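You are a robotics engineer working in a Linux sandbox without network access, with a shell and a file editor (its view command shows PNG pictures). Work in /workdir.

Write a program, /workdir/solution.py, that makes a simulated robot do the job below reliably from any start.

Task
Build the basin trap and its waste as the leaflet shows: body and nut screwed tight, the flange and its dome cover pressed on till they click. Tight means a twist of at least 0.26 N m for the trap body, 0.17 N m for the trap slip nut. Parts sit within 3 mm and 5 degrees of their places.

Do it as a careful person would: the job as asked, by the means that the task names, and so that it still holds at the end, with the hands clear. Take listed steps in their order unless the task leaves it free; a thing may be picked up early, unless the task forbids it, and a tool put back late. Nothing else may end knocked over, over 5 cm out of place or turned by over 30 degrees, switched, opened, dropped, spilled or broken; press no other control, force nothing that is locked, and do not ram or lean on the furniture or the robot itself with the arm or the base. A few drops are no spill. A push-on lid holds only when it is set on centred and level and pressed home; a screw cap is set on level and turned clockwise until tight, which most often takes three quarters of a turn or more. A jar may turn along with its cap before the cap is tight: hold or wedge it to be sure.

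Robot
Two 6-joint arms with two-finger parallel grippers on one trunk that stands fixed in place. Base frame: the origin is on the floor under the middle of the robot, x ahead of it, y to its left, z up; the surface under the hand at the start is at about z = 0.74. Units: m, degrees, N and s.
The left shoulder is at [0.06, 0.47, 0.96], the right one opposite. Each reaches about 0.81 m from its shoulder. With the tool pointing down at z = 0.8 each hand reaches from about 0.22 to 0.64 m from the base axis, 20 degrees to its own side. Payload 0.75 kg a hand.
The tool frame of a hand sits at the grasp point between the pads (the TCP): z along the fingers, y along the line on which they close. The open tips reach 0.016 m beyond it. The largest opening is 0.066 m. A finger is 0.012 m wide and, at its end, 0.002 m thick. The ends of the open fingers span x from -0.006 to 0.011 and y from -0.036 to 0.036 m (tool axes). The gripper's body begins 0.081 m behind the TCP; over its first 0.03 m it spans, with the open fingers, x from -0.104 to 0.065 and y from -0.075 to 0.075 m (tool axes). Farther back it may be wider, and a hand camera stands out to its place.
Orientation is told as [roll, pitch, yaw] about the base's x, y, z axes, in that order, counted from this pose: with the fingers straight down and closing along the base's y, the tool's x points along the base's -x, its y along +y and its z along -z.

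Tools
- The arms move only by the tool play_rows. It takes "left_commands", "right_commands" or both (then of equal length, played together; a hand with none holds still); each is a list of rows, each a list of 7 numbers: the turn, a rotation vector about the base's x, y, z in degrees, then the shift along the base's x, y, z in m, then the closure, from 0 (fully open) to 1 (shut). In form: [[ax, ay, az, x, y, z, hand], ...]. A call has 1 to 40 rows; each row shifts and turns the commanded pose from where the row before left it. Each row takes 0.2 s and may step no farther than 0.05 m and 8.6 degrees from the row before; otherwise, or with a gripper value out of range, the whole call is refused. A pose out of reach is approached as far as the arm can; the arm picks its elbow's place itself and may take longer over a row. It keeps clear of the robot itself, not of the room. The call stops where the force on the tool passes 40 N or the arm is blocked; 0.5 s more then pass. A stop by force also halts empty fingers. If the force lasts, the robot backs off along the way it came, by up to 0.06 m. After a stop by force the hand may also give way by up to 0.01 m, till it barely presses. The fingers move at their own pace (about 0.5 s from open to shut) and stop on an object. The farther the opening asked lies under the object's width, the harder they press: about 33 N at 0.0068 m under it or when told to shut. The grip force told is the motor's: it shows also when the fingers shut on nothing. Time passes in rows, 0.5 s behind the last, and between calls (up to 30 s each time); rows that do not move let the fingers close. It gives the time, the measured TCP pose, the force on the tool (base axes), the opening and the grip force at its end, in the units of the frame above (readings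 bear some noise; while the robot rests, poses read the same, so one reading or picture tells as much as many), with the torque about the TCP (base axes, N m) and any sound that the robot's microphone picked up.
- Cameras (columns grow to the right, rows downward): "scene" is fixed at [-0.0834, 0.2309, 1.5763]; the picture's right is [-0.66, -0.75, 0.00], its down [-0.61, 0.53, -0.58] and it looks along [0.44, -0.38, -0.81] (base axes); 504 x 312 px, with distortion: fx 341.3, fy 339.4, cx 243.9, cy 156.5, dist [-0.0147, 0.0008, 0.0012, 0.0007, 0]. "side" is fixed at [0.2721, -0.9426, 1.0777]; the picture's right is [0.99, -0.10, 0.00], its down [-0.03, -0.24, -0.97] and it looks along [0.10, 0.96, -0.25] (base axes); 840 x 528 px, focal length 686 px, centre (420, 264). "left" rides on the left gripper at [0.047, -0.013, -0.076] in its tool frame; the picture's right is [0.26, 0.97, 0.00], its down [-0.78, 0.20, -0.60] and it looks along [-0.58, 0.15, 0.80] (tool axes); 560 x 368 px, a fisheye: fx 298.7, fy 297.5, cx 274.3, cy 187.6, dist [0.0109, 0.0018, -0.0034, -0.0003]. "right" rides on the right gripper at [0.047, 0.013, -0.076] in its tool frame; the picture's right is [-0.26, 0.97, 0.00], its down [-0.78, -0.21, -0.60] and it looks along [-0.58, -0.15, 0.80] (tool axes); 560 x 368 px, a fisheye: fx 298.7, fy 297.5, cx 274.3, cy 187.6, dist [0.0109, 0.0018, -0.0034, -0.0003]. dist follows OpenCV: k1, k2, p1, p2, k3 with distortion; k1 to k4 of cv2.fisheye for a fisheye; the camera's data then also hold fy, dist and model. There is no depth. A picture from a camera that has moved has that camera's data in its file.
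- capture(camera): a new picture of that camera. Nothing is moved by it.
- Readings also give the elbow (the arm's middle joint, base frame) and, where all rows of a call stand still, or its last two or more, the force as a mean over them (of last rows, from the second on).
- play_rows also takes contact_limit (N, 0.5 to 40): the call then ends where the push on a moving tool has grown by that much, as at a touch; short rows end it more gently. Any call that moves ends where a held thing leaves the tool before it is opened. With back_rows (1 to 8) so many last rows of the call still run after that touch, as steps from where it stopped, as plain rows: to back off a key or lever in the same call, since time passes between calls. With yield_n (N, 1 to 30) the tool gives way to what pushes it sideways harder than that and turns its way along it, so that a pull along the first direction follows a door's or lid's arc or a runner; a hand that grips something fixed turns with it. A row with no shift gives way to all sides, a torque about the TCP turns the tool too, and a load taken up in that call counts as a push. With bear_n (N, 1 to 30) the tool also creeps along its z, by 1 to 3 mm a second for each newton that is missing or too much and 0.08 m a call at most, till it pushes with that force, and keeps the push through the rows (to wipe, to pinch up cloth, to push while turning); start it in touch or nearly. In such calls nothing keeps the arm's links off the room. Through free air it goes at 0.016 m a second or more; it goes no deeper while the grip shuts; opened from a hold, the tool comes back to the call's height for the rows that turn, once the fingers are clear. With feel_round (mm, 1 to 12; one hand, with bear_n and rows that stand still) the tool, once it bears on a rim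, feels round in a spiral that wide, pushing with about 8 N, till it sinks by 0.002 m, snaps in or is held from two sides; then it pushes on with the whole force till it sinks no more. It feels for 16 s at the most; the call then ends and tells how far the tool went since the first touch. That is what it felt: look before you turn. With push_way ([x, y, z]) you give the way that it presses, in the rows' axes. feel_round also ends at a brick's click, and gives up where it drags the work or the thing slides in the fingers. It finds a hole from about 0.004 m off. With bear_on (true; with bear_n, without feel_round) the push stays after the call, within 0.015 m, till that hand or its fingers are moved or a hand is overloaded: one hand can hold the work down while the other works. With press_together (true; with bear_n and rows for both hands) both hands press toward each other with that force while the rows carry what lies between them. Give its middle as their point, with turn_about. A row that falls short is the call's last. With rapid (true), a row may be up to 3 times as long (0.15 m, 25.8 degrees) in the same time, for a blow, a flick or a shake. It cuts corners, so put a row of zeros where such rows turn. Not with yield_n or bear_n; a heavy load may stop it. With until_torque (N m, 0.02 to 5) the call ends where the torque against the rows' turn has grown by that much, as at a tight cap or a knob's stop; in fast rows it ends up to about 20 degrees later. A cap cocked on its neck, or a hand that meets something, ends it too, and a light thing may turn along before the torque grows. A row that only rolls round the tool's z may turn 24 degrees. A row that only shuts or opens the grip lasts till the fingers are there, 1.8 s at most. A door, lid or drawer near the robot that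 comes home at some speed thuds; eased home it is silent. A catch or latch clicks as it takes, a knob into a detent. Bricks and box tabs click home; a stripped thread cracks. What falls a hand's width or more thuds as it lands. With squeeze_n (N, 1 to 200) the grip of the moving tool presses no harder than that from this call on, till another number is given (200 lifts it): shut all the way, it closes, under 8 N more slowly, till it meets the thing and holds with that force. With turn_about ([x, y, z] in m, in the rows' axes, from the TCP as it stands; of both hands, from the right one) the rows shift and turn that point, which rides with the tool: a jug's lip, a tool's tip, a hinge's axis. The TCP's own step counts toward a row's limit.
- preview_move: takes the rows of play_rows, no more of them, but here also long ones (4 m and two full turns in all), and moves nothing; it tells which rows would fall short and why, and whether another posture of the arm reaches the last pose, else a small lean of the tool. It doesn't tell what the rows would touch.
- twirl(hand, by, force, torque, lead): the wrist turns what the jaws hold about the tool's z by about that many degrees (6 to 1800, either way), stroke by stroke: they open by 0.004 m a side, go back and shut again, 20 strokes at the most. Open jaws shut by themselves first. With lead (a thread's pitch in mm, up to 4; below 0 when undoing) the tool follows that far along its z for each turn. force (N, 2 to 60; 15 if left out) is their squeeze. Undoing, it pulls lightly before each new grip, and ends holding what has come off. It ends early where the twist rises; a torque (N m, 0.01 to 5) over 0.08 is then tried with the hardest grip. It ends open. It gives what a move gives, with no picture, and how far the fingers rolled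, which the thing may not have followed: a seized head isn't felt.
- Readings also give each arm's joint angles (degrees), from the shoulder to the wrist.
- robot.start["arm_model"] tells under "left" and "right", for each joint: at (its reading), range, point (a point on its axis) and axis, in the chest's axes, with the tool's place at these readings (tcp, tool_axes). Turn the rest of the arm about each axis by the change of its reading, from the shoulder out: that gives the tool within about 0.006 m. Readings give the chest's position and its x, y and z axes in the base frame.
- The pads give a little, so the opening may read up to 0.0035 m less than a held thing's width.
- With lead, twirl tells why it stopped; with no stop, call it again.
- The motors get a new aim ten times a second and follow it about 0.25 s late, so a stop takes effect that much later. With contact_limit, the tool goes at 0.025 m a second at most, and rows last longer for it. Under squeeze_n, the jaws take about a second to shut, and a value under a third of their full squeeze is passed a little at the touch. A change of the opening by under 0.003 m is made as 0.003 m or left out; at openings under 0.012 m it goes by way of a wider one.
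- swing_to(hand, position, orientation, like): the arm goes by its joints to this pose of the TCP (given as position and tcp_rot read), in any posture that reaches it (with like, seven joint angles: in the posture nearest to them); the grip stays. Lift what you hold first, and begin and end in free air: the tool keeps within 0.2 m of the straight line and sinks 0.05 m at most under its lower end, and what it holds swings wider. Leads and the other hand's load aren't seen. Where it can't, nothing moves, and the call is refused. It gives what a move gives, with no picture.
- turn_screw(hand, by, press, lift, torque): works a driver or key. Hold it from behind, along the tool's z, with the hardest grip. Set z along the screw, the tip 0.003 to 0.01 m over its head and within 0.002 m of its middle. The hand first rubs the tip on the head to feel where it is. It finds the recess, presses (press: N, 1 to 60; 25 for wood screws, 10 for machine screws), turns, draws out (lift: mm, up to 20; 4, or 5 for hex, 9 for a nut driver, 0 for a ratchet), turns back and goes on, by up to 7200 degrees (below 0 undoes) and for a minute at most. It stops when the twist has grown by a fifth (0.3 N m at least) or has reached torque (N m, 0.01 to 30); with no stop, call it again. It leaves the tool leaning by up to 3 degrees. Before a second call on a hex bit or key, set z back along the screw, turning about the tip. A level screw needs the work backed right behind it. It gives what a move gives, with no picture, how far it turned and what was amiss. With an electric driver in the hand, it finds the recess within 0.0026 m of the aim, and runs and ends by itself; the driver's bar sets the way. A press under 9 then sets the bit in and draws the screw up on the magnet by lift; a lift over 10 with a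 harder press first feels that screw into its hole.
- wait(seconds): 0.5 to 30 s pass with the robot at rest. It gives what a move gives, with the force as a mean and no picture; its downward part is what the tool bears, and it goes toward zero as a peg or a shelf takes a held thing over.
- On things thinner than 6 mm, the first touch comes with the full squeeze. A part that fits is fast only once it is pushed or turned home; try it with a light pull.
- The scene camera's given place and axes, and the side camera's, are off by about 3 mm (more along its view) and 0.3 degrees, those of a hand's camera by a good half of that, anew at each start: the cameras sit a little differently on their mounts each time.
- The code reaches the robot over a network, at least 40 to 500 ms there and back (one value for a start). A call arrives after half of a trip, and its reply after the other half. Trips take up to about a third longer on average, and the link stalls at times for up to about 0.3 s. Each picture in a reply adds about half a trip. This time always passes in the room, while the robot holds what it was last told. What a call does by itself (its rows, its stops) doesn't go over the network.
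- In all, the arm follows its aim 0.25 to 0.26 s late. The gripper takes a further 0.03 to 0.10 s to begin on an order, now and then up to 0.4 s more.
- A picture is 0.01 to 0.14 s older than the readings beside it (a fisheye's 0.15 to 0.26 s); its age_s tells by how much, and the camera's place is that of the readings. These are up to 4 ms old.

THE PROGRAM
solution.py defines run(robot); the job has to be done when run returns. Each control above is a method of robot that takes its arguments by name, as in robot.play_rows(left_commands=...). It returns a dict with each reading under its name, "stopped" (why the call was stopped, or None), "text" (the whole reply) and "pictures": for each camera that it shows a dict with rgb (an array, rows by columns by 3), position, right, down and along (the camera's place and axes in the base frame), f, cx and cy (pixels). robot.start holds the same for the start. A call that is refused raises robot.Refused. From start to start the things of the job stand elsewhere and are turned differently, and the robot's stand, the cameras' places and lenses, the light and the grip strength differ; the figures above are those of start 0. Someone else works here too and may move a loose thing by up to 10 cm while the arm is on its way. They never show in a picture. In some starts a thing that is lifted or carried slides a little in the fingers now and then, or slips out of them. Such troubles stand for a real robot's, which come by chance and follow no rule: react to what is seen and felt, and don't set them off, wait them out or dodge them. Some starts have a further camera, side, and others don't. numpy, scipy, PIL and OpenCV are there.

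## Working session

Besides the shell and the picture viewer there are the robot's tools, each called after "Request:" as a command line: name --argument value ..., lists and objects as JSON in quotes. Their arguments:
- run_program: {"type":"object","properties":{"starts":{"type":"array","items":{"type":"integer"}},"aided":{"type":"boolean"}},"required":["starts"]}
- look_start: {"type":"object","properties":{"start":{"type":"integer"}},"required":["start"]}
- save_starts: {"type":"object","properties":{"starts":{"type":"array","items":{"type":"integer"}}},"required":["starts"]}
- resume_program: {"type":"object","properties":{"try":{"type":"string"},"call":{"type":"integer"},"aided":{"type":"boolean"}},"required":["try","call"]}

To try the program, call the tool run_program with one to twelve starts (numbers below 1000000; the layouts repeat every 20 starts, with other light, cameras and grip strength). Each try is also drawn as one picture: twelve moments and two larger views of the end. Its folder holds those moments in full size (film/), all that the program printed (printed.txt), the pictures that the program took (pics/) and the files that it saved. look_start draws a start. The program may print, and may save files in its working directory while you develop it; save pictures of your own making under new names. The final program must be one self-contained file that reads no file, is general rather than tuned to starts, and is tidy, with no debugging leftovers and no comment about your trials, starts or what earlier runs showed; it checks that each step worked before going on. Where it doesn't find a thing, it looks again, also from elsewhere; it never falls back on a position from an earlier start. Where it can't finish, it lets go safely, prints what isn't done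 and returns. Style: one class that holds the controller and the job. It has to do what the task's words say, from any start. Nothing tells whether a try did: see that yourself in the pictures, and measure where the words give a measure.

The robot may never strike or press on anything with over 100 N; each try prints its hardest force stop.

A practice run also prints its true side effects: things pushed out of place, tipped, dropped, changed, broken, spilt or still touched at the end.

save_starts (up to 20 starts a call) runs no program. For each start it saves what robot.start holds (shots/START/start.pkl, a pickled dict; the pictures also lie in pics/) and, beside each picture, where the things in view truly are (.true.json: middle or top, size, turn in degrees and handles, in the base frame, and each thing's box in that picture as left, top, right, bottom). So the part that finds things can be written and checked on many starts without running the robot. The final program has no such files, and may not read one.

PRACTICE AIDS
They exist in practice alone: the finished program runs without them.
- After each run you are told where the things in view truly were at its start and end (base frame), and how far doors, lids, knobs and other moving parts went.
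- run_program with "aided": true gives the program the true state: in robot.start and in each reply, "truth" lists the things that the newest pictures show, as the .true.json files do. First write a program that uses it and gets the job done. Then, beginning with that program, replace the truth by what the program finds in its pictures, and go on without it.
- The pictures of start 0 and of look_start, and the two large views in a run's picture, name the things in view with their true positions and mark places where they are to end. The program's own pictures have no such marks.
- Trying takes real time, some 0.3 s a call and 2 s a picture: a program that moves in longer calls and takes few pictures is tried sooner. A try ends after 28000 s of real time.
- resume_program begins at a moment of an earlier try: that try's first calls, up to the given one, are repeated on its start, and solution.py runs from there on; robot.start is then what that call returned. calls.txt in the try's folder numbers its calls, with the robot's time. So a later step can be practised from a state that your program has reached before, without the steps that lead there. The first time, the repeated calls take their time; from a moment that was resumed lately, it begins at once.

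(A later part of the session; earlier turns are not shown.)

```bash
cd /workdir && cat dev/harness.py dev/view.py dev/tq.py dev/calls.py
```

```text
# ================================================================== dev harness (never in the final file)
import resource, pickle, time, base64, zlib, traceback
np.set_printoptions(precision=2, suppress=True, linewidth=220)
KEYS = {'bowl': 'bowl', 'seal': 'seal', 'pipe': 'pipe', 'washer': 'washer', 'slip ring': 'ring', 'basket': 'basket', 'body': 'body',
        'nut': 'nut', 'flange': 'flange', 'dome': 'dome', 'teal work board': 'board', 'leaflet': 'leaflet'}
LOG = []
TRUTH = {}
def note_truth(r):
    for t in r.get('truth') or []:
        for k, n in KEYS.items():
            if k in t['name'] and (n != 'leaflet') == ('leaflet' not in t['name']): TRUTH[n] = t
class Spy:
    def __init__(s, robot, n=0):
        s._r = robot; s.start = robot.start; s.n = n; note_truth(robot.start)
        LOG.append(('start', {}, {}, n))
    def __getattr__(s, name):
        f = getattr(s._r, name)
        if name == 'Refused': return f
        def call(**kw):
            r = f(**kw); s.n += 1; note_truth(r)
            LOG.append((name, kw, {k: v for k, v in r.items() if k not in ('pictures', 'truth') and (k != 'text' or name != 'capture')}, s.n))
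            if name == 'capture': s.png = cv2.imencode('.png', r['pictures'][kw['camera']]['rgb'])[1]
            else:
                snd = [l for l in r.get('text', '').split('\n') if any(w in l.lower() for w in ('sound', 'click', 'thud', 'heard', 'crack'))]
                if snd: print('   [%d] SOUND' % s.n, snd)
            return r
        return call
def board_frame():
    b = TRUTH['board']; return pose([*b['centre'][:2], 0.748], turn(Z * (b['yaw'] + 90)))
def true_at(n): return carry(inverse(board_frame()), TRUTH[n]['centre'])
def tell(*names):
    for n in names:
        t = TRUTH.get(n)
        if t: print('     truth', n, true_at(n) * 1e3, 'yaw', t['yaw'], 'tilt', t['tilt'], 'z', (np.array(t['foot_top_z']) - .748) * 1e3)
SHOTS = []
RECENT = []
def keep(shot, tag='', png=None):
    shot.slim = dict(hand=shot.hand, q=shot.q, gap=shot.gap, lens=shot.lens, image=png, tag=tag, truth=dict(TRUTH)); SHOTS.append(shot.slim)
    RECENT.append(shot); sync(); del RECENT[:-14]
    if len(SHOTS) > 14: del RECENT[:-2]
    return shot
def sync():
    for sh in RECENT: sh.slim.update(tool=sh.tool, camera=sh.camera, balance=getattr(sh, 'balance', None))
def dump():
    sync(); pickle.dump(SHOTS, open('shots.pkl', 'wb')); pickle.dump(LOG, open('log.pkl', 'wb'))
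def checkpoint(b, name):
    pickle.dump((b.robot.n, {k: v for k, v in vars(b).items() if k not in ('robot', 'reply')}, dict(TRUTH)), open('ck_%s.pkl' % name, 'wb'))
    print('checkpoint', name, 'call', b.robot.n)
def builder(robot, cls=None):
    cls = cls or TrapBuilder
    if CHECKPOINT is None: return cls(Spy(robot))
    n, state, truth = pickle.loads(zlib.decompress(base64.b85decode(CHECKPOINT)))
    TRUTH.update(truth); b = cls.__new__(cls); vars(b).update(offered=None, lifter=None); vars(b).update(state); b.robot = Spy(robot, n)
    if 'left_position' in robot.start: b.read(robot.start)
    return b
def run(robot):
    t = time.process_time()
    try: experiment(robot)
    except Exception: print(traceback.format_exc()[-2500:]); print('.' * 1000); print(traceback.format_exc()[-200:])
    dump(); print('cpu', round(time.process_time() - t, 1), 'MB', resource.getrusage(resource.RUSAGE_SELF).ru_maxrss // 1024, 'calls', len(LOG), 'pictures', sum(l[0] == 'capture' for l in LOG))
"""python dev/view.py RUN START from to [w] : overlays of the shots taken between two calls"""
exec(open('/workdir/dev/lib.py').read())
n,s,a,b=map(int,sys.argv[1:5]); w=int(sys.argv[5]) if len(sys.argv)>5 else 0
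ims=[]
for sh in load_shots(n,s,a,b):
    parts=[P(k,T) for k,T in sh.drawn.items()]; sh.camera=getattr(sh,'cam_used',sh.camera)
    if w:
        c=sh.drawn.get(sh.tag); c=carry(c,Z*new_part(sh.tag).height/2) if c is not None else None
        im=overlay(sh,parts,c,w,420,gamma=.8)
    else:
        im=bgr(sh); eye=sh.camera[:3,3]
        for p in parts:
            pts,_=edges_of(p,eye,4*np.linalg.norm(eye-p.pose[:3,3])/300); pts=pts[~hidden(pts,eye,parts)]
            for u in project(sh,pts):
                if abs(u).max()<2000: cv2.circle(im,(int(u[0]*8),int(u[1]*8)),5,(0,0,255) if p.name!='washer' else (255,255,0),-1,cv2.LINE_AA,3)
        im=im[::-1,::-1].copy()
    ims.append(text(im,'%d %s %s'%(sh.n,sh.hand,sh.tag)))
save(ims,(4 if len(ims)>6 else 3 if len(ims)>4 else 2) if w else 3 if len(ims)>4 else 2); print(len(ims))
exec(open('/workdir/dev/lib.py').read())
n,s,a,b=map(int,sys.argv[1:5]); L=pickle.load(open(rundir(n,s)+'/log.pkl','rb'))
for name,kw,r,k in L:
    if a<=k<=b and name=='play_rows':
        h='left' if 'left_commands' in kw else 'right'; o='right' if h=='left' else 'left'
        R=np.array(kw[h+'_commands'])
        print(k,h[0],'turn %.1f'%R[:,2].sum(),'q5',r[h+'_joint angles'][6],'Tz',r[h+'_torque'][2],'gap %.1f'%(r[h+'_finger_gap']*1e3),r[h+'_grasp_force'],'F',r[h+'_ft_force'],'pos',np.array(r[h+'_position'])*1e3,'| Tz',r[o+'_torque'][2],'gap %.1f'%(r[o+'_finger_gap']*1e3),np.array(r[o+'_position'])*1e3)
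exec(open('/workdir/dev/lib.py').read())
n,s,a,b=map(int,sys.argv[1:5]); L=pickle.load(open(rundir(n,s)+'/log.pkl','rb'))
for name,kw,r,k in L:
    if a<=k<=b and name=='play_rows':
        h='left' if 'left_commands' in kw else 'right'; R=np.array(kw[h+'_commands'])
        print(k,h[0],len(R),'cmd',R[:,3:6].sum(0)*1e3,R[:,:3].sum(0),'pos',np.array(r[h+'_position'])*1e3,'F',r[h+'_ft_force'],'T',r[h+'_torque'],'gap %.1f'%(r[h+'_finger_gap']*1e3),(r['stopped'] or '')[:20])
        if len(sys.argv)>5 and k==b: print(R[:,3:6]*1e3, r[h+'_joint angles'], r['text'][:600])
```

```bash
cd /workdir && sed -n 152p runs/038*/printed.txt | cut -c600-; sed -n 153,215p runs/038*/printed.txt | cut -c1-260; python dev/view.py 38 45 858 912
```

```text
.27/1.4 13:0.31/1.3 12:0.25/1.0* 10:0.36/1.6 9:0.29/1.2* 6:0.35/1.2 6:0.30/0.9* 2:0.07/0.2 -0:0.06/0.3 -3:0.31/1.2 -3:0.28/0.9* -5:0.35/1.4 -6:0.32/1.1*
[857 1776s] inspect nut at [-112.0, -82.6, 112.8] tilt 1.3 (0.144, True) stack moved [0.3, -1.7] agree 0.08  | true mid [-113.0, -82.0, 124.0] tilt 0 z [112.0, 136.0]
[857 1776s]   proud 1.1
checkpoint 11_flange call 857
[857 1776s] === STEP flange
[859 1793s] plan flange 24 places -> ('right', 'slant 20', 'lean 58', 'cost 11', [6.0, 41.0, 110.0, 77.0, 64.0, -142.0]) cpu 0.3
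[862 1800s] refit flange at [35.5, -285.0, 10.4] tilt 77.3 moved [9.0, -0.5, -0.3] (0.169, True)  | true mid [28.0, -306.0, 16.0] tilt 78 z [-24.0, 56.0]
[864 1803s] refit flange at [40.6, -284.1, 11.5] tilt 79.2 moved [5.1, 0.9, 1.1] (0.153, True)  | true mid [28.0, -306.0, 16.0] tilt 78 z [-24.0, 56.0]
[869 1812s]   settled [1.4, 0.7, 3.2] in 4
[870 1814s] closed gap 0.0
[870 1814s] SETBACK the arm was stopped: stopped in row 1 (right hand): the held thing left the tool; the commanded pose is now the measured one ['build_in', 'mount', 'fetch', 'pick', 'close_on', 'close_on', 'set_grip']
Setback: the arm was stopped: stopped in row 1 (right hand): the held thing left the tool; the commanded pose is now the measured one
checkpoint work1 call 870
[877 1828s] swing right [ 10. -15.  89.  -0.  91.  -0.] [ 10. -15.  90.   0.  90.   0.] off [-0.3  0.2  0.5  0.4 -0.3 -0.1]
[899 1891s] doubts [] found 10
[899 1891s] stock bowl at [-111.7, -82.4, 0.0] tilt 0.0  | true mid [-113.0, -83.0, 25.0] tilt 0 z [0.0, 50.0]
[899 1891s] stock seal at [-111.7, -82.4, 36.0] tilt 0.0  | true mid [-112.0, -82.0, 38.0] tilt 0 z [36.0, 40.0]
[899 1891s] stock body at [-111.7, -82.4, 40.0] tilt 0.0  | true mid [-105.0, -73.0, 81.0] tilt 0 z [40.0, 122.0]
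[899 1891s] stock pipe at [-111.7, -82.4, 66.0] tilt 0.0  | true mid [-113.0, -83.0, 118.0] tilt 0 z [66.0, 171.0]
[899 1891s] stock washer at [-111.7, -82.4, 122.0] tilt 0.0  | true mid [-113.0, -83.0, 125.0] tilt 0 z [122.0, 129.0]
[899 1891s] stock ring at [-111.7, -82.4, 129.0] tilt 0.0  | true mid [-113.0, -83.0, 130.0] tilt 0 z [129.0, 132.0]
[899 1891s] stock nut at [-111.7, -82.4, 112.0] tilt 0.0  | true mid [-113.0, -83.0, 124.0] tilt 0 z [112.0, 136.0]
[899 1891s] stock basket at [64.5, 75.3, -0.0] tilt 0.0  | true mid [64.0, 75.0, 19.0] tilt 0 z [0.0, 38.0]
[899 1891s] stock flange at [4.8, -275.5, 10.7] tilt 77.6  | true mid [5.0, -298.0, 16.0] tilt 78 z [-24.0, 56.0]
[899 1891s] stock dome at [16.6, -196.2, -0.1] tilt 0.0  | true mid [15.0, -197.0, 7.0] tilt 0 z [0.0, 15.0]
checkpoint 12_flange call 899
[899 1891s] === STEP flange
[899 1891s] plan flange 24 places -> ('right', 'slant 20', 'lean 58', 'cost 10', [9.0, 38.0, 119.0, 86.0, 59.0, -149.0]) cpu 0.2
[902 1908s] refit flange at [6.8, -277.0, 7.7] tilt 74.1 moved [2.0, -1.6, -3.0] (0.143, True)  | true mid [5.0, -298.0, 16.0] tilt 78 z [-24.0, 56.0]
[905 1913s] refit flange at [10.1, -276.0, 7.8] tilt 74.1 moved [3.3, 1.0, 0.0] (0.196, True)  | true mid [5.0, -298.0, 16.0] tilt 78 z [-24.0, 56.0]
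[909 1920s]   settled [0.0, -0.0, -0.6] in 3
[911 1922s] closed gap 4.5
[911 1922s] SETBACK the fingers did not close on the flange as they should ['build_in', 'build_in', 'mount', 'fetch', 'pick', 'close_on', 'close_on']
Setback: the fingers did not close on the flange as they should
checkpoint work2 call 911
[939 1997s] doubts [] found 10
[939 1997s] stock bowl at [-111.9, -82.3, 0.0] tilt 0.0  | true mid [-113.0, -83.0, 25.0] tilt 0 z [0.0, 50.0]
[939 1997s] stock seal at [-111.9, -82.3, 36.0] tilt 0.0  | true mid [-112.0, -82.0, 38.0] tilt 0 z [36.0, 40.0]
[939 1997s] stock body at [-111.9, -82.3, 40.0] tilt 0.0  | true mid [-105.0, -72.0, 81.0] tilt 0 z [40.0, 122.0]
[939 1997s] stock pipe at [-111.9, -82.3, 66.0] tilt 0.0  | true mid [-113.0, -83.0, 118.0] tilt 0 z [66.0, 171.0]
[939 1997s] stock washer at [-111.9, -82.3, 122.0] tilt 0.0  | true mid [-113.0, -83.0, 125.0] tilt 0 z [122.0, 129.0]
[939 1997s] stock ring at [-111.9, -82.3, 129.0] tilt 0.0  | true mid [-113.0, -83.0, 130.0] tilt 0 z [129.0, 132.0]
[939 1997s] stock nut at [-111.9, -82.3, 112.0] tilt 0.0  | true mid [-113.0, -83.0, 124.0] tilt 0 z [112.0, 136.0]
[939 1997s] stock basket at [64.5, 75.5, 0.1] tilt 0.0  | true mid [64.0, 75.0, 19.0] tilt 0 z [0.0, 38.0]
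[939 1997s] stock flange at [-32.6, -283.4, 11.5] tilt 78.2  | true mid [-11.0, -287.0, 16.0] tilt 78 z [-24.0, 56.0]
[939 1997s] stock dome at [16.3, -196.4, 0.0] tilt 0.0  | true mid [15.0, -197.0, 7.0] tilt 0 z [0.0, 15.0]
checkpoint 13_flange call 939
[939 1997s] === STEP flange
[939 1997s] plan flange 24 places -> ('right', 'slant 20', 'lean 59', 'cost 27', [20.0, 64.0, 58.0, 39.0, 108.0, -159.0]) cpu 0.0
[942 2016s] refit flange at [-31.8, -281.5, 11.9] tilt 78.8 moved [0.8, 1.9, 0.4] (0.179, True)  | true mid [-11.0, -287.0, 16.0] tilt 78 z [-24.0, 56.0]
[945 2020s] refit flange at [-31.7, -280.9, 11.9] tilt 79.0 moved [0.1, 0.6, 0.0] (0.193, True)  | true mid [-11.0, -287.0, 16.0] tilt 78 z [-24.0, 56.0]
[949 2027s]   settled [0.3, 0.0, 0.2] in 3
[951 2029s] closed gap 57.9
[953 2031s] hold flange change [3.5, 0.6, -0.5] [ 0.1  3.7 -0. ] agree 0.19 gap 57.9
[954 2038s] brought to [-111.9, -82.3, 157.0] q [ 71.  35.  55. -13.  92. -89.]
[958 2043s] hold flange change [1.7, -0.2, 0.8] [0.1 2.5 0. ] agree 0.19 gap 57.9
[958 2043s] sight: off axis [-0.8, -0.3] z 183.9 tilt [-2.   0.7] base tilt [0. 0.] stack moved [0.0, -0.1] agree 0.20
[962 2048s] hold flange change [-0.2, 0.8, -0.1] [-1.1 -0.3  0. ] agree 0.18 gap 57.9
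[962 2048s] sight: off axis [0.4, 1.2] z 176.6 tilt [0.9 0.8] base tilt [0. 0.] stack moved [-0.4, -0.8] agree 0.18
[976 2073s]   dipped in 11 off [0.1, 0.7, 2.3] F [-1.7, -4.9, -2.4]
[985 2092s]   lowered: left [0.8, 0.4, 1.3] in 9 push 9.0 F [0.3, 1.3, 5.2]
[987 2092s] hold flange change [2.4, 1.8, 0.0] [-2.6  3.  -0. ] agree 0.17 gap 57.9
[987 2092s] sight: off axis [1.5, -2.2] z 158.6 tilt [-1.7  3.2] base tilt [0. 0.] stack moved [0.2, -0.1] agree 0.18
[994 2101s] inspect flange at [-111.8, -84.0, 155.6] tilt 2.0 (0.154, True) stack moved [0.3, 0.5] agree 0.16  | true mid [-113.0, -84.0, 179.0] tilt 0 z [156.0, 202.0]
14
```

View /workdir/v/a.png

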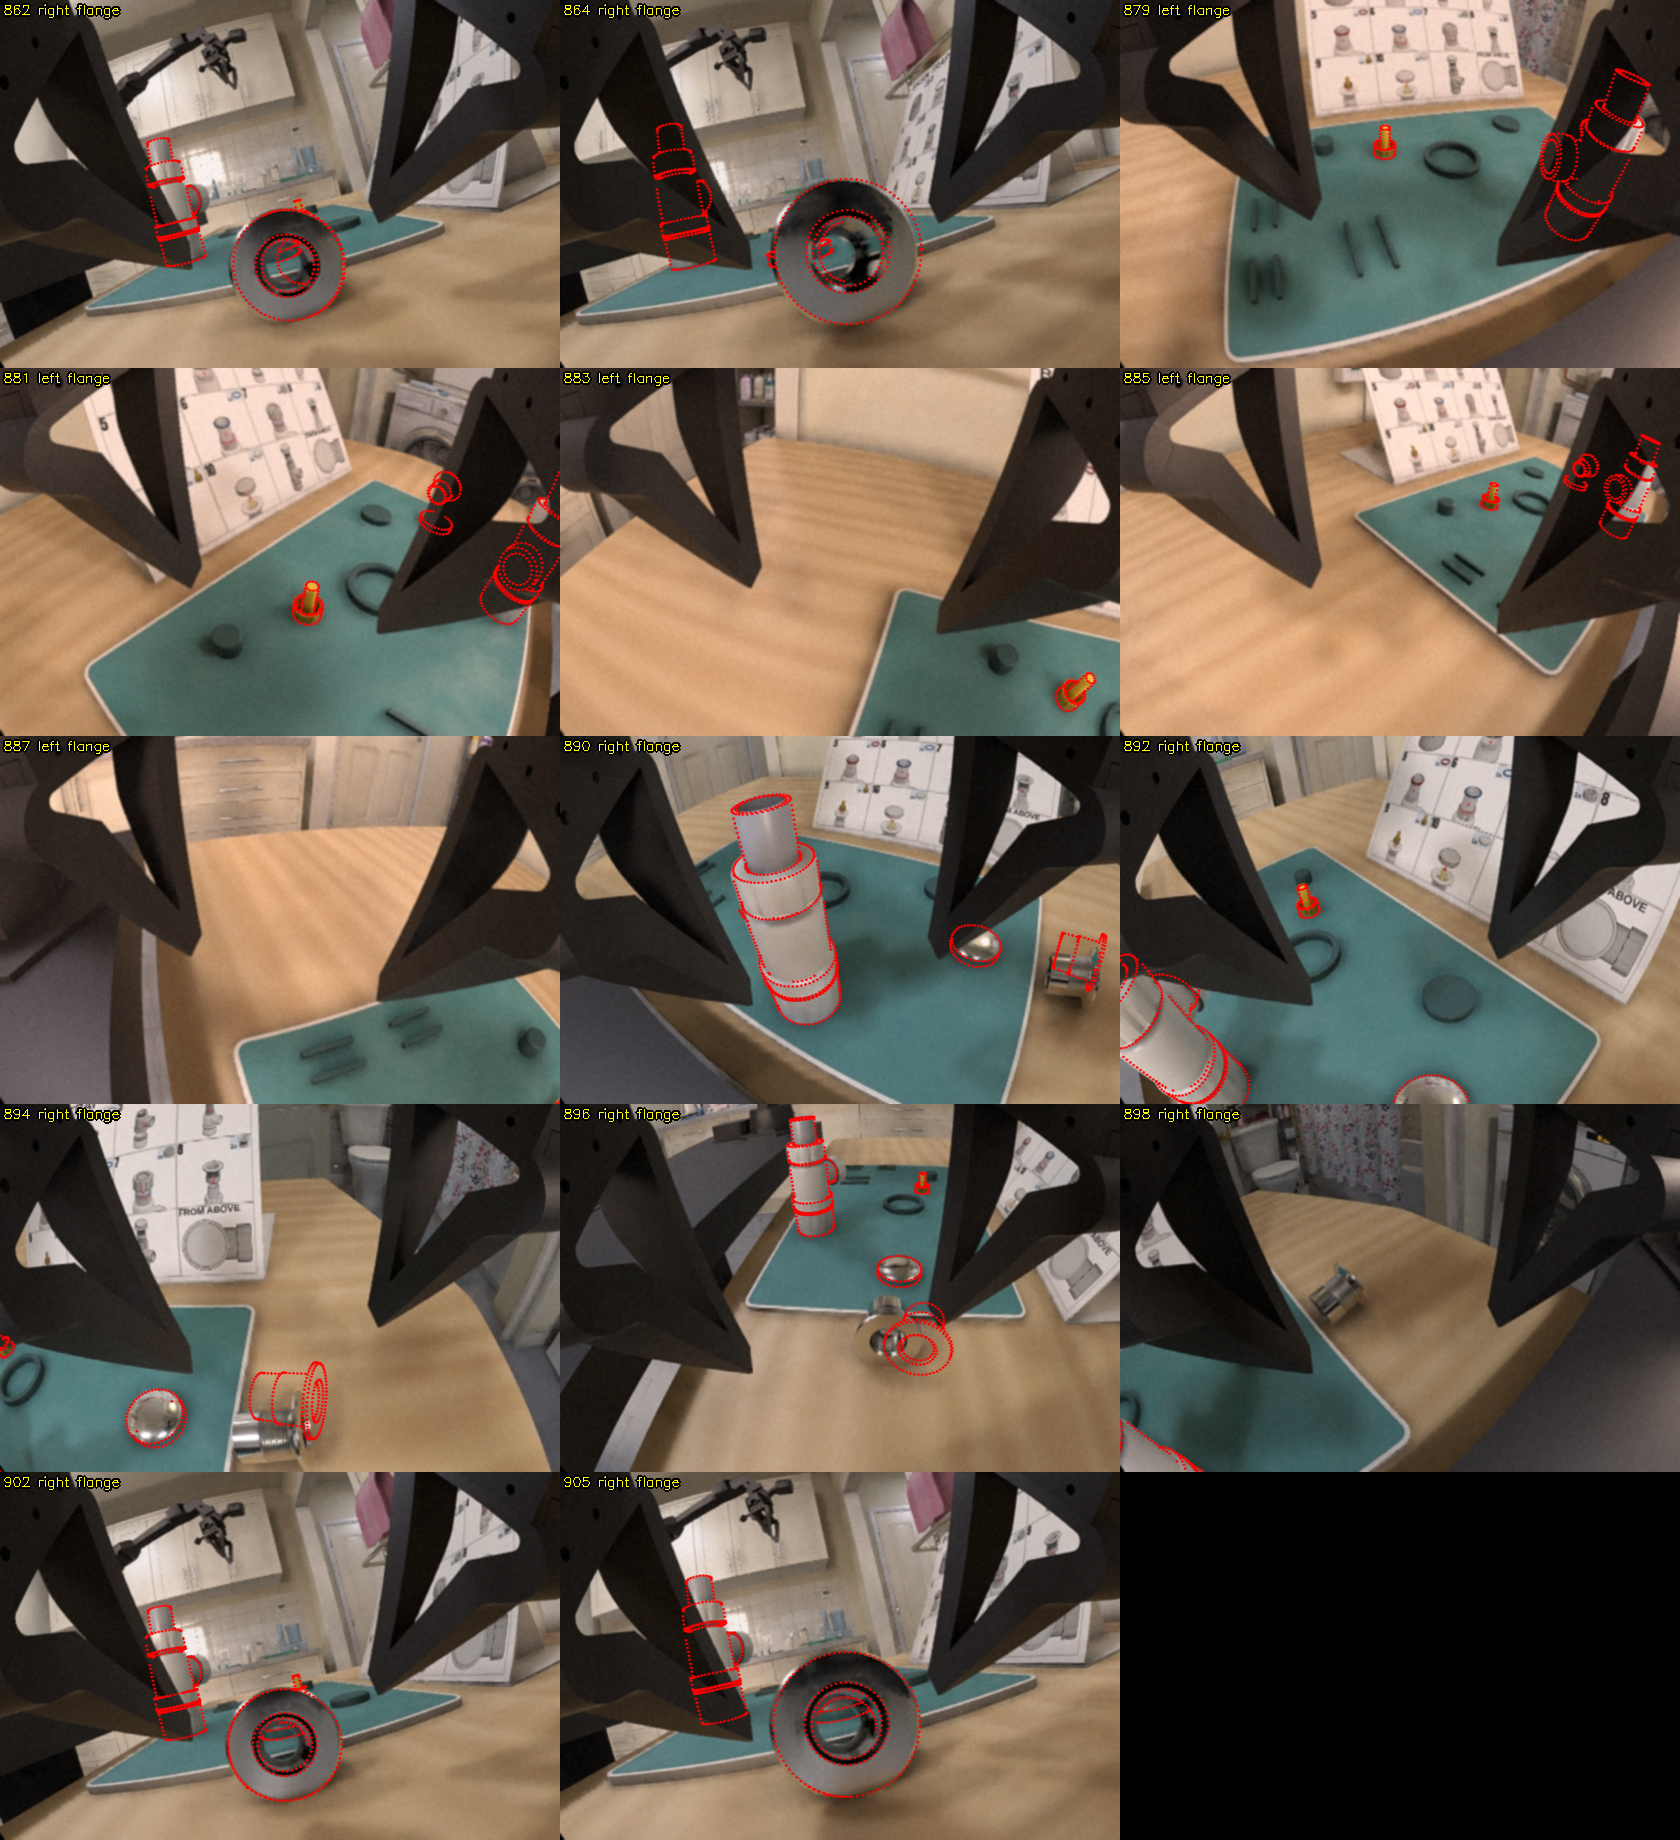

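```bash
cd /workdir && head -60 runs/039*/printed.txt | cut -c1-200; sed -n 745,756p runs/038*/calls.txt | cut -c1-160; cat src/d_shapes.py | head -120
```

```text
checkpoint hold750 call 750
[756 1641s]   settled [-0.3, -0.0, 0.3] in 2
[758 1644s] closed gap 49.9
[758 1644s] regrip nut at [-113.3, -78.7, 114.9] tilt 1.0 stack moved [-1.0, 1.5] agree 0.06  | true mid [-114.0, -78.0, 128.0] tilt 0 z [116.0, 140.0]
[759 1647s] lifted bowl at [-113.4, -77.8, 54.4] tilt 0.0 gap 49.9
[766 1662s]   settled [-0.1, -0.3, -1.1] in 2
[768 1665s] closed gap 54.3
[768 1665s] braced right [  41.   54.   85.   90.   82. -136.] lean 80 stack moved [-0.7, -0.3] agree 0.06  | true mid [-113.0, -79.0, 82.0] tilt 0 z [57.0, 108.0] F [-0.6, 0.1, -2.2] [-0.4, 0.7, 0.0]
start 156.02222718130176 nut -90.0 body -43.0 bowl -155.0 z 0.921
-85.2 T 0.08 / -0.05 gap 49.9 nut 29.0 body -43.0 bowl -155.0 z 0.922
-87.5 T 0.08 / -0.14 gap 49.9 nut 27.0 body -43.0 bowl -155.0 z 0.923
-89.4 T 0.03 / -0.05 gap 49.9 nut 25.0 body -43.0 bowl -155.0 z 0.923
-91.2 T 0.07 / -0.05 gap 49.9 nut 23.0 body -43.0 bowl -155.0 z 0.923
-93.6 T 0.07 / -0.01 gap 49.9 nut 21.0 body -43.0 bowl -155.0 z 0.922
-95.3 T 0.08 / -0.02 gap 49.9 nut 19.0 body -43.0 bowl -155.0 z 0.923
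-97.4 T 0.07 / -0.08 gap 49.9 nut 17.0 body -43.0 bowl -155.0 z 0.923
-99.4 T 0.05 / -0.06 gap 49.9 nut 15.0 body -43.0 bowl -155.0 z 0.923
-101.6 T 0.05 / -0.06 gap 49.9 nut 13.0 body -43.0 bowl -155.0 z 0.923
-103.6 T 0.06 / -0.05 gap 49.9 nut 11.0 body -43.0 bowl -155.0 z 0.923
-105.4 T 0.07 / -0.12 gap 49.9 nut 9.0 body -43.0 bowl -155.0 z 0.923
-107.3 T 0.04 / -0.05 gap 49.9 nut 7.0 body -43.0 bowl -155.0 z 0.923
-109.8 T 0.03 / -0.05 gap 49.9 nut 5.0 body -43.0 bowl -155.0 z 0.923
-111.2 T 0.07 / -0.03 gap 49.9 nut 3.0 body -43.0 bowl -155.0 z 0.923
-113.4 T 0.06 / 0.00 gap 49.9 nut 1.0 body -43.0 bowl -155.0 z 0.923
-115.5 T 0.05 / -0.06 gap 49.9 nut -1.0 body -43.0 bowl -155.0 z 0.923
-117.5 T 0.04 / -0.04 gap 49.9 nut -3.0 body -43.0 bowl -155.0 z 0.923
-119.4 T 0.06 / -0.05 gap 49.9 nut -5.0 body -43.0 bowl -155.0 z 0.923
-121.5 T 0.06 / -0.04 gap 49.9 nut -7.0 body -43.0 bowl -155.0 z 0.923
-123.4 T 0.06 / 0.02 gap 49.9 nut -9.0 body -43.0 bowl -155.0 z 0.923
-125.2 T 0.09 / 0.00 gap 49.9 nut -11.0 body -43.0 bowl -155.0 z 0.923
-127.3 T 0.09 / 0.00 gap 49.9 nut -13.0 body -43.0 bowl -155.0 z 0.922
-129.6 T 0.06 / -0.01 gap 49.9 nut -15.0 body -43.0 bowl -155.0 z 0.923
-131.3 T 0.05 / -0.02 gap 49.9 nut -17.0 body -43.0 bowl -155.0 z 0.922
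-133.5 T 0.06 / 0.02 gap 49.9 nut -19.0 body -43.0 bowl -155.0 z 0.922
-135.4 T 0.04 / 0.00 gap 49.9 nut -21.0 body -43.0 bowl -155.0 z 0.922
eased nut -21.0 body -43.0 bowl -155.0 z 0.922
-135.7 T 0.04 / -0.01 gap 49.9 nut -21.0 body -43.0 bowl -155.0 z 0.923
-136.6 T 0.05 / -0.02 gap 49.9 nut -22.0 body -43.0 bowl -155.0 z 0.923
-137.9 T 0.03 / 0.00 gap 49.9 nut -23.0 body -43.0 bowl -155.0 z 0.923
back
-136.9 T -0.05 / 0.01 gap 49.9 nut -22.0 body -43.0 bowl -155.0 z 0.923
-135.7 T -0.01 / 0.03 gap 49.9 nut -21.0 body -43.0 bowl -155.0 z 0.923
-134.1 T -0.05 / 0.05 gap 49.9 nut -19.0 body -43.0 bowl -155.0 z 0.923
-132.5 T -0.07 / 0.07 gap 49.9 nut -18.0 body -43.0 bowl -155.0 z 0.923
-131.2 T -0.06 / 0.07 gap 49.9 nut -17.0 body -43.0 bowl -155.0 z 0.923
-129.6 T -0.03 / 0.05 gap 49.9 nut -15.0 body -43.0 bowl -155.0 z 0.923
-128.5 T -0.03 / 0.01 gap 49.9 nut -14.0 body -43.0 bowl -155.0 z 0.923
-126.7 T -0.06 / 0.04 gap 49.9 nut -12.0 body -43.0 bowl -155.0 z 0.923
-125.5 T -0.07 / 0.03 gap 49.9 nut -11.0 body -43.0 bowl -155.0 z 0.923
-124.0 T -0.08 / 0.01 gap 49.9 nut -9.0 body -43.0 bowl -155.0 z 0.923
-122.4 T -0.07 / 0.04 gap 49.9 nut -8.0 body -43.0 bowl -155.0 z 0.923
-120.8 T -0.07 / 0.05 gap 49.9 nut -6.0 body -43.0 bowl -155.0 z 0.923
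-119.2 T -0.08 / 0.03 gap 49.9 nut -4.0 body -43.0 bowl -155.0 z 0.923
-117.6 T -0.10 / 0.04 gap 49.9 nut -3.0 body -43.0 bowl -155.0 z 0.923
........................................................................................................................................................................................................
cpu 3.8 MB 140 calls 213 pictures 92
745 1616.4 s play_rows
746 1619.1 s play_rows
747 1621.8 s play_rows
748 1622.9 s play_rows
749 1623.8 s play_rows
750 1625.5 s play_rows
751 1626.3 s play_rows
752 1635.2 s play_rows
753 1636.7 s play_rows
754 1636.8 s capture
755 1638.8 s play_rows
756 1640.5 s play_rows


# ------------------------------------------------------------------ shapes

def lathe(tubes, rims=(), frame=np.eye(4)):
    """A round piece, given in mm: tubes as (bore, radius, foot, top), visible rims as (radius, height)."""
    return SimpleNamespace(tubes=np.array(tubes) * MM, rims=np.reshape(rims, (-1, 2)) * MM, frame=frame)


# Each part's frame lies in the middle of its foot, with z up as the part is built in.
SHAPES = {
    "bowl": [lathe([(0, 28.2, 0, 4), (21.1, 28.2, 4, 36.5), (21.1, 24.5, 36.5, 50)],
                   [(21.1, 50), (24.6, 49.9), (28.1, 36.5), (27.9, 0.7)])],
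    "seal": [lathe([(24.7, 28.6, 0, 4)], [(24.9, 3.8), (28.5, 3.4), (24.8, 0.5), (28.3, 0.4)])],
    "body": [lathe([(24.7, 29.2, 0, 15), (17.6, 25.9, 15, 64), (17.6, 23.3, 64, 67), (17.6, 20.3, 67, 82)],
                   [(17.6, 81.9), (20.5, 81.9), (20, 68.3), (29.1, 15), (29.2, 0.3), (24.7, 0)]),
             lathe([(14.5, 17.9, 18, 39), (15.2, 21.6, 39, 55.5)], [(21.1, 39), (20.4, 55.4), (15.2, 55.6)],
                   pose([0, 0, 0.042], turn(Y * 90)))],
    "pipe": [lathe([(13.7, 16, 0, 105)], [(13.7, 105), (16, 105), (13.7, 0), (16, 0)])],
    "washer": [lathe([(16.2, 19.3, 0, 3.5), (16.2, 20, 3.5, 7)], [(16.1, 7), (20.1, 6.8), (16.2, 0.3), (19, 0.2)])],
    "ring": [lathe([(16.3, 20.3, 0, 3)], [(16.3, 3), (20.3, 2.8), (16.3, 0), (20.3, 0.2)])],
    "nut": [lathe([(21, 25.5, 0, 21), (16.4, 24.4, 21, 24)], [(16.4, 24), (24.2, 24), (25.5, 0), (21, 0)])],
    "flange": [lathe([(16.3, 18.8, 0, 18), (13.7, 20, 18, 43), (15.9, 29.2, 43, 46)],
                     [(28.4, 45.9), (16, 46), (13.7, 43.2), (29, 43.2), (20.2, 18.3), (18.8, 0), (16.3, 0)])],
    "basket": [lathe([(0, 13, 0, 2), (11.6, 13, 2, 14), (0, 5.8, 2, 38)], [(13, 0.6), (13, 14), (11.6, 14), (5.5, 38.1)])],
    "dome": [lathe([(0, 25.9, 0, 8.3), (0, 20, 8.3, 12), (0, 10, 12, 15)], [(25.9, 8.3), (25.8, 0)])],
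    "nest": [lathe([(29.5, 37, 0, 9)], [(29.5, 9), (37, 9), (37, 0)])],
    "stub": [lathe([(0, 22, 0, 10)], [(22, 10), (22, 0)])],
    "peg": [lathe([(0, 12, 0, 18)], [(12, 18), (12, 0)])],
    "long rails": [lathe([(0, 3.5, -32, 32)], frame=pose([0, y, 0.0035], turn(Y * 90))) for y in (-0.0145, 0.0145)],
    "short rails": [lathe([(0, 3.5, -24, 24)], frame=pose([0, y, 0.0035], turn(Y * 90))) for y in (-0.0105, 0.0105)],
}


def circle(count):
    turns = np.linspace(0, 2 * np.pi, count, endpoint=False)
    return np.column_stack([np.cos(turns), np.sin(turns), 0 * turns])


def pieces(parts):
    """Each round piece of some parts, with its pose."""
    return [(piece, part.pose @ piece.frame) for part in parts for piece in part.pieces]


def edges_of(part, eye, spacing):
    """Points on a part's rims and on the sides of its walls as seen from an eye, and their ways along."""
    points, ways = [], []
    for piece, frame in pieces([part]):
        own_points, own_ways = [], []
        for radius, height in piece.rims:
            spokes = circle(int(6.3 * radius / spacing) + 4)
            own_points.append(spokes * radius + Z * height)
            own_ways.append(np.cross(Z, spokes))
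        toward = carry(inverse(frame), eye) * [1, 1, 0]
        for _, radius, foot, top in piece.tubes:
            share = min(radius / np.linalg.norm(toward), 1)
            heights = np.arange(foot + spacing / 2, top - spacing / 2, spacing / np.sqrt(1.05 - share**2))
            for side in (-1, 1):
                spoke = share * unit(toward) + side * np.sqrt(1 - share**2) * np.cross(Z, unit(toward))
                own_points.append(spoke * radius + np.outer(heights, Z))
                own_ways.append(np.outer(heights * 0 + 1, Z))
        points.append(carry(frame, np.vstack(own_points)))
        ways.append(np.vstack(own_ways) @ frame[:3, :3].T)
    return np.vstack(points), np.vstack(ways)


def hidden(points, eye, parts, skin=0.7 * MM):
    """Which points these parts hide from an eye."""
    result = np.zeros(len(points), bool)
    for piece, frame in pieces(parts):
        start = carry(inverse(frame), points)
        way = carry(inverse(frame), eye) - start + 1e-9
        bore, radius, foot, top = piece.tubes.T[..., None]
        ends = np.clip(np.sort([(foot + skin / 2 - start[:, 2]) / way[:, 2],
                                (top - skin / 2 - start[:, 2]) / way[:, 2]], 0), 0, 1)
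        nearest = np.clip(-np.sum(start[:, :2] * way[:, :2], 1) / np.sum(way[:, :2]**2, 1), *ends)
        off = np.linalg.norm(start[:, :2] + np.array([*ends, nearest])[..., None] * way[:, :2], axis=-1)
        result |= ((ends[1] > ends[0]) & (off[2] < radius - skin) & (off.max(0) > bore + skin)).any(0)
    return result


def distance_to(points, parts):
    """Signed distance of points from the nearest of some parts, their bores counted as filled."""
    result = np.full(len(points), 1.0)
    for piece, frame in pieces(parts):
        local = carry(inverse(frame), points)
        _, radius, foot, top = piece.tubes.T[..., None]
        out = np.hypot(local[:, 0], local[:, 1]) - radius
        over = np.maximum(foot - local[:, 2], local[:, 2] - top)
        apart = np.hypot(np.maximum(out, 0), np.maximum(over, 0)) + np.minimum(np.maximum(out, over), 0)
        result = np.minimum(result, apart.min(0))
    return result


def solid(points, part):
    """Which points, told in a part's own frame, lie in its walls."""
    result = np.zeros(len(points), bool)
    for piece in part.pieces:
        x, y, z = carry(inverse(piece.frame), points).T
        bore, radius, foot, top = piece.tubes.T[..., None]
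        result |= ((np.hypot(x, y) > bore) & (np.hypot(x, y) < radius) & (z > foot) & (z < top)).any(0)
    return result


def new_part(name, place=np.eye(4), shape=None):
    """A part's record: its pose, its round pieces and points all over its outside."""
    shape = shape or SHAPES[name]
    skin = [carry(piece.frame, circle(16) * radius + Z * height)
            for piece in shape for _, radius, foot, top in piece.tubes
            for height in np.linspace(foot, top, int((top - foot) / 0.02) + 2)]
    return SimpleNamespace(name=name, pose=place, pieces=shape, skin=np.vstack(skin),
                           height=shape[0].tubes[:, 3].max())


def joined(parts):
    """Several parts taken as one, in the frame of the first."""
    first = parts[0]
    return new_part(first.name, first.pose, [
        SimpleNamespace(tubes=piece.tubes, rims=piece.rims, frame=inverse(first.pose) @ frame)
        for piece, frame in pieces(parts)])
```

```bash
cd /workdir && python dev/calls.py 38 45 860 871 | cut -c1-220; python dev/calls.py 38 45 900 912 | cut -c1-220; grep -n -B6 -A3 "SETBACK" runs/036_start60/printed.txt | cut -c1-220
```

```text
860 r 25 cmd [  70.75  110.63 -330.41] [ 60.81 -12.66  65.14] pos [ 438.9 -303.2  811.9] F [-0.1, 0.9, -1.8] T [-0.1, -0.03, -0.07] gap 66.0 
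861 r 1 cmd [0. 0. 0.] [0. 0. 0.] pos [ 439.  -303.2  812. ] F [-0.3, 0.2, -1.4] T [-0.12, -0.07, -0.04] gap 66.0 
863 r 12 cmd [ -5.41  32.16 -17.25] [  0.22  -0.76 -12.05] pos [ 433. -271.  797.] F [0.0, 0.7, -0.3] T [-0.15, 0.02, -0.04] gap 66.0 
865 r 1 cmd [0. 0. 0.] [0. 0. 0.] pos [ 433.1 -271.   797.1] F [-0.5, -0.6, 0.0] T [-0.14, 0.0, -0.06] gap 66.0 
866 r 9 cmd [  2.33  15.26 -11.6 ] [ 1.6  -0.31 -7.77] pos [ 434.4 -256.7  782.1] F [0.5, -0.3, -0.9] T [-0.07, -0.01, -0.03] gap 66.0 
867 r 5 cmd [1.02 0.31 2.96] [ 0.04 -0.43 -0.05] pos [ 437.  -256.7  786.9] F [0.6, -0.7, 0.2] T [-0.1, 0.05, -0.01] gap 66.0 
868 r 5 cmd [-0.54  0.15 -0.67] [-0.04  0.12  0.06] pos [ 435.8 -256.6  784.9] F [0.7, -0.3, -1.9] T [-0.06, 0.02, -0.06] gap 66.0 
869 r 5 cmd [-0.08  0.11  0.17] [-0.05 -0.07  0.08] pos [ 436.7 -255.5  788.6] F [0.9, 0.8, -0.8] T [-0.14, 0.03, -0.02] gap 66.0 
870 r 1 cmd [0. 0. 0.] [0. 0. 0.] pos [ 437.3 -257.1  788.8] F [0.1, -0.1, -0.1] T [-0.08, 0.04, -0.04] gap 0.0 stopped in row 1 (ri
871 l 1 cmd [0. 0. 0.] [0. 0. 0.] pos [ 376.   413.6 1152.2] F [0.5, 0.3, 1.0] T [0.0, 0.08, 0.06] gap 65.6 
900 r 26 cmd [  41.16  119.65 -334.35] [ 57.85 -15.44  61.51] pos [ 412.3 -294.9  814.1] F [0.6, -0.7, -1.2] T [0.07, 0.0, -0.02] gap 65.6 
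901 r 1 cmd [0. 0. 0.] [0. 0. 0.] pos [ 412.3 -294.9  814.1] F [-0.1, -0.4, -0.9] T [0.06, 0.0, 0.01] gap 65.6 
903 r 12 cmd [ -1.59  35.46 -15.98] [-3.1  -0.21 -2.7 ] pos [ 408.9 -260.7  798. ] F [1.0, -0.2, -1.7] T [-0.08, 0.03, -0.05] gap 65.6 
904 r 5 cmd [ 0.62  0.36 -0.2 ] [-0.02 -0.11 -0.02] pos [ 409.8 -260.   798.1] F [1.1, 0.5, -1.3] T [-0.01, 0.04, 0.03] gap 65.6 
906 r 1 cmd [0. 0. 0.] [0. 0. 0.] pos [ 410.  -260.   798.2] F [1.2, -0.7, -0.3] T [-0.01, 0.04, 0.04] gap 65.6 
907 r 9 cmd [  0.55  16.   -11.81] [-0.16 -0.18 -5.05] pos [ 410.7 -245.3  785.7] F [-0.1, -0.3, -0.2] T [-0.03, -0.02, 0.01] gap 65.6 
908 r 5 cmd [-0.03  0.29  0.22] [-0.01 -0.05  0.02] pos [ 411.5 -244.1  786.9] F [1.2, 1.0, -1.4] T [-0.03, 0.0, -0.01] gap 65.6 
909 r 5 cmd [-0.3  -0.05 -0.34] [-0.03  0.09  0.01] pos [ 410.3 -244.3  785.2] F [1.8, 0.7, -2.1] T [-0.02, -0.01, -0.03] gap 65.6 
910 r 1 cmd [0. 0. 0.] [0. 0. 0.] pos [ 410.2 -244.4  785.3] F [2.2, 0.1, -2.0] T [0.01, -0.02, -0.01] gap 32.7 
911 r 3 cmd [0. 0. 0.] [0. 0. 0.] pos [ 411.2 -244.6  786.4] F [1.9, 0.8, -0.6] T [-0.01, -0.02, 0.01] gap 4.5 
912 l 1 cmd [0. 0. 0.] [0. 0. 0.] pos [ 378.3  415.1 1148.4] F [-0.2, 0.1, 0.8] T [0.01, 0.0, -0.02] gap 65.6 
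315-[969 1843s] inspect basket at [-113.8, 58.4, 178.1] tilt 0.9 (0.133, True) stack moved [-0.9, 0.9] agree 0.14  | true mid [-113.0, 57.0, 196.0] tilt 0 z [177.0, 216.0]
316-[969 1843s]   proud 1.3
317-checkpoint 10_dome call 969
318-[969 1843s] === STEP dome
319-[971 1857s] plan dome 24 places -> ('right', 'slant 0', 'lean 0', 'cost 16', [16.0, 21.0, 130.0, 1.0, 28.0, 3.0]) cpu 0.4
320-[974 1863s] refit dome at [-27.6, -310.1, -8.0] tilt 0.0 moved [-0.5, 0.5, -0.0] (0.006, False)  | true mid [-108.0, -326.0, -1.0] tilt 0 z [-8.0, 7.0]
321:[974 1863s] SETBACK the dome is not where it was ['work', 'carry_on', 'build_in', 'build_in', 'mount', 'fetch', 'pick']
322-Setback: the dome is not where it was
323-checkpoint work1 call 974
324-[1003 1944s] doubts [] found 10
```

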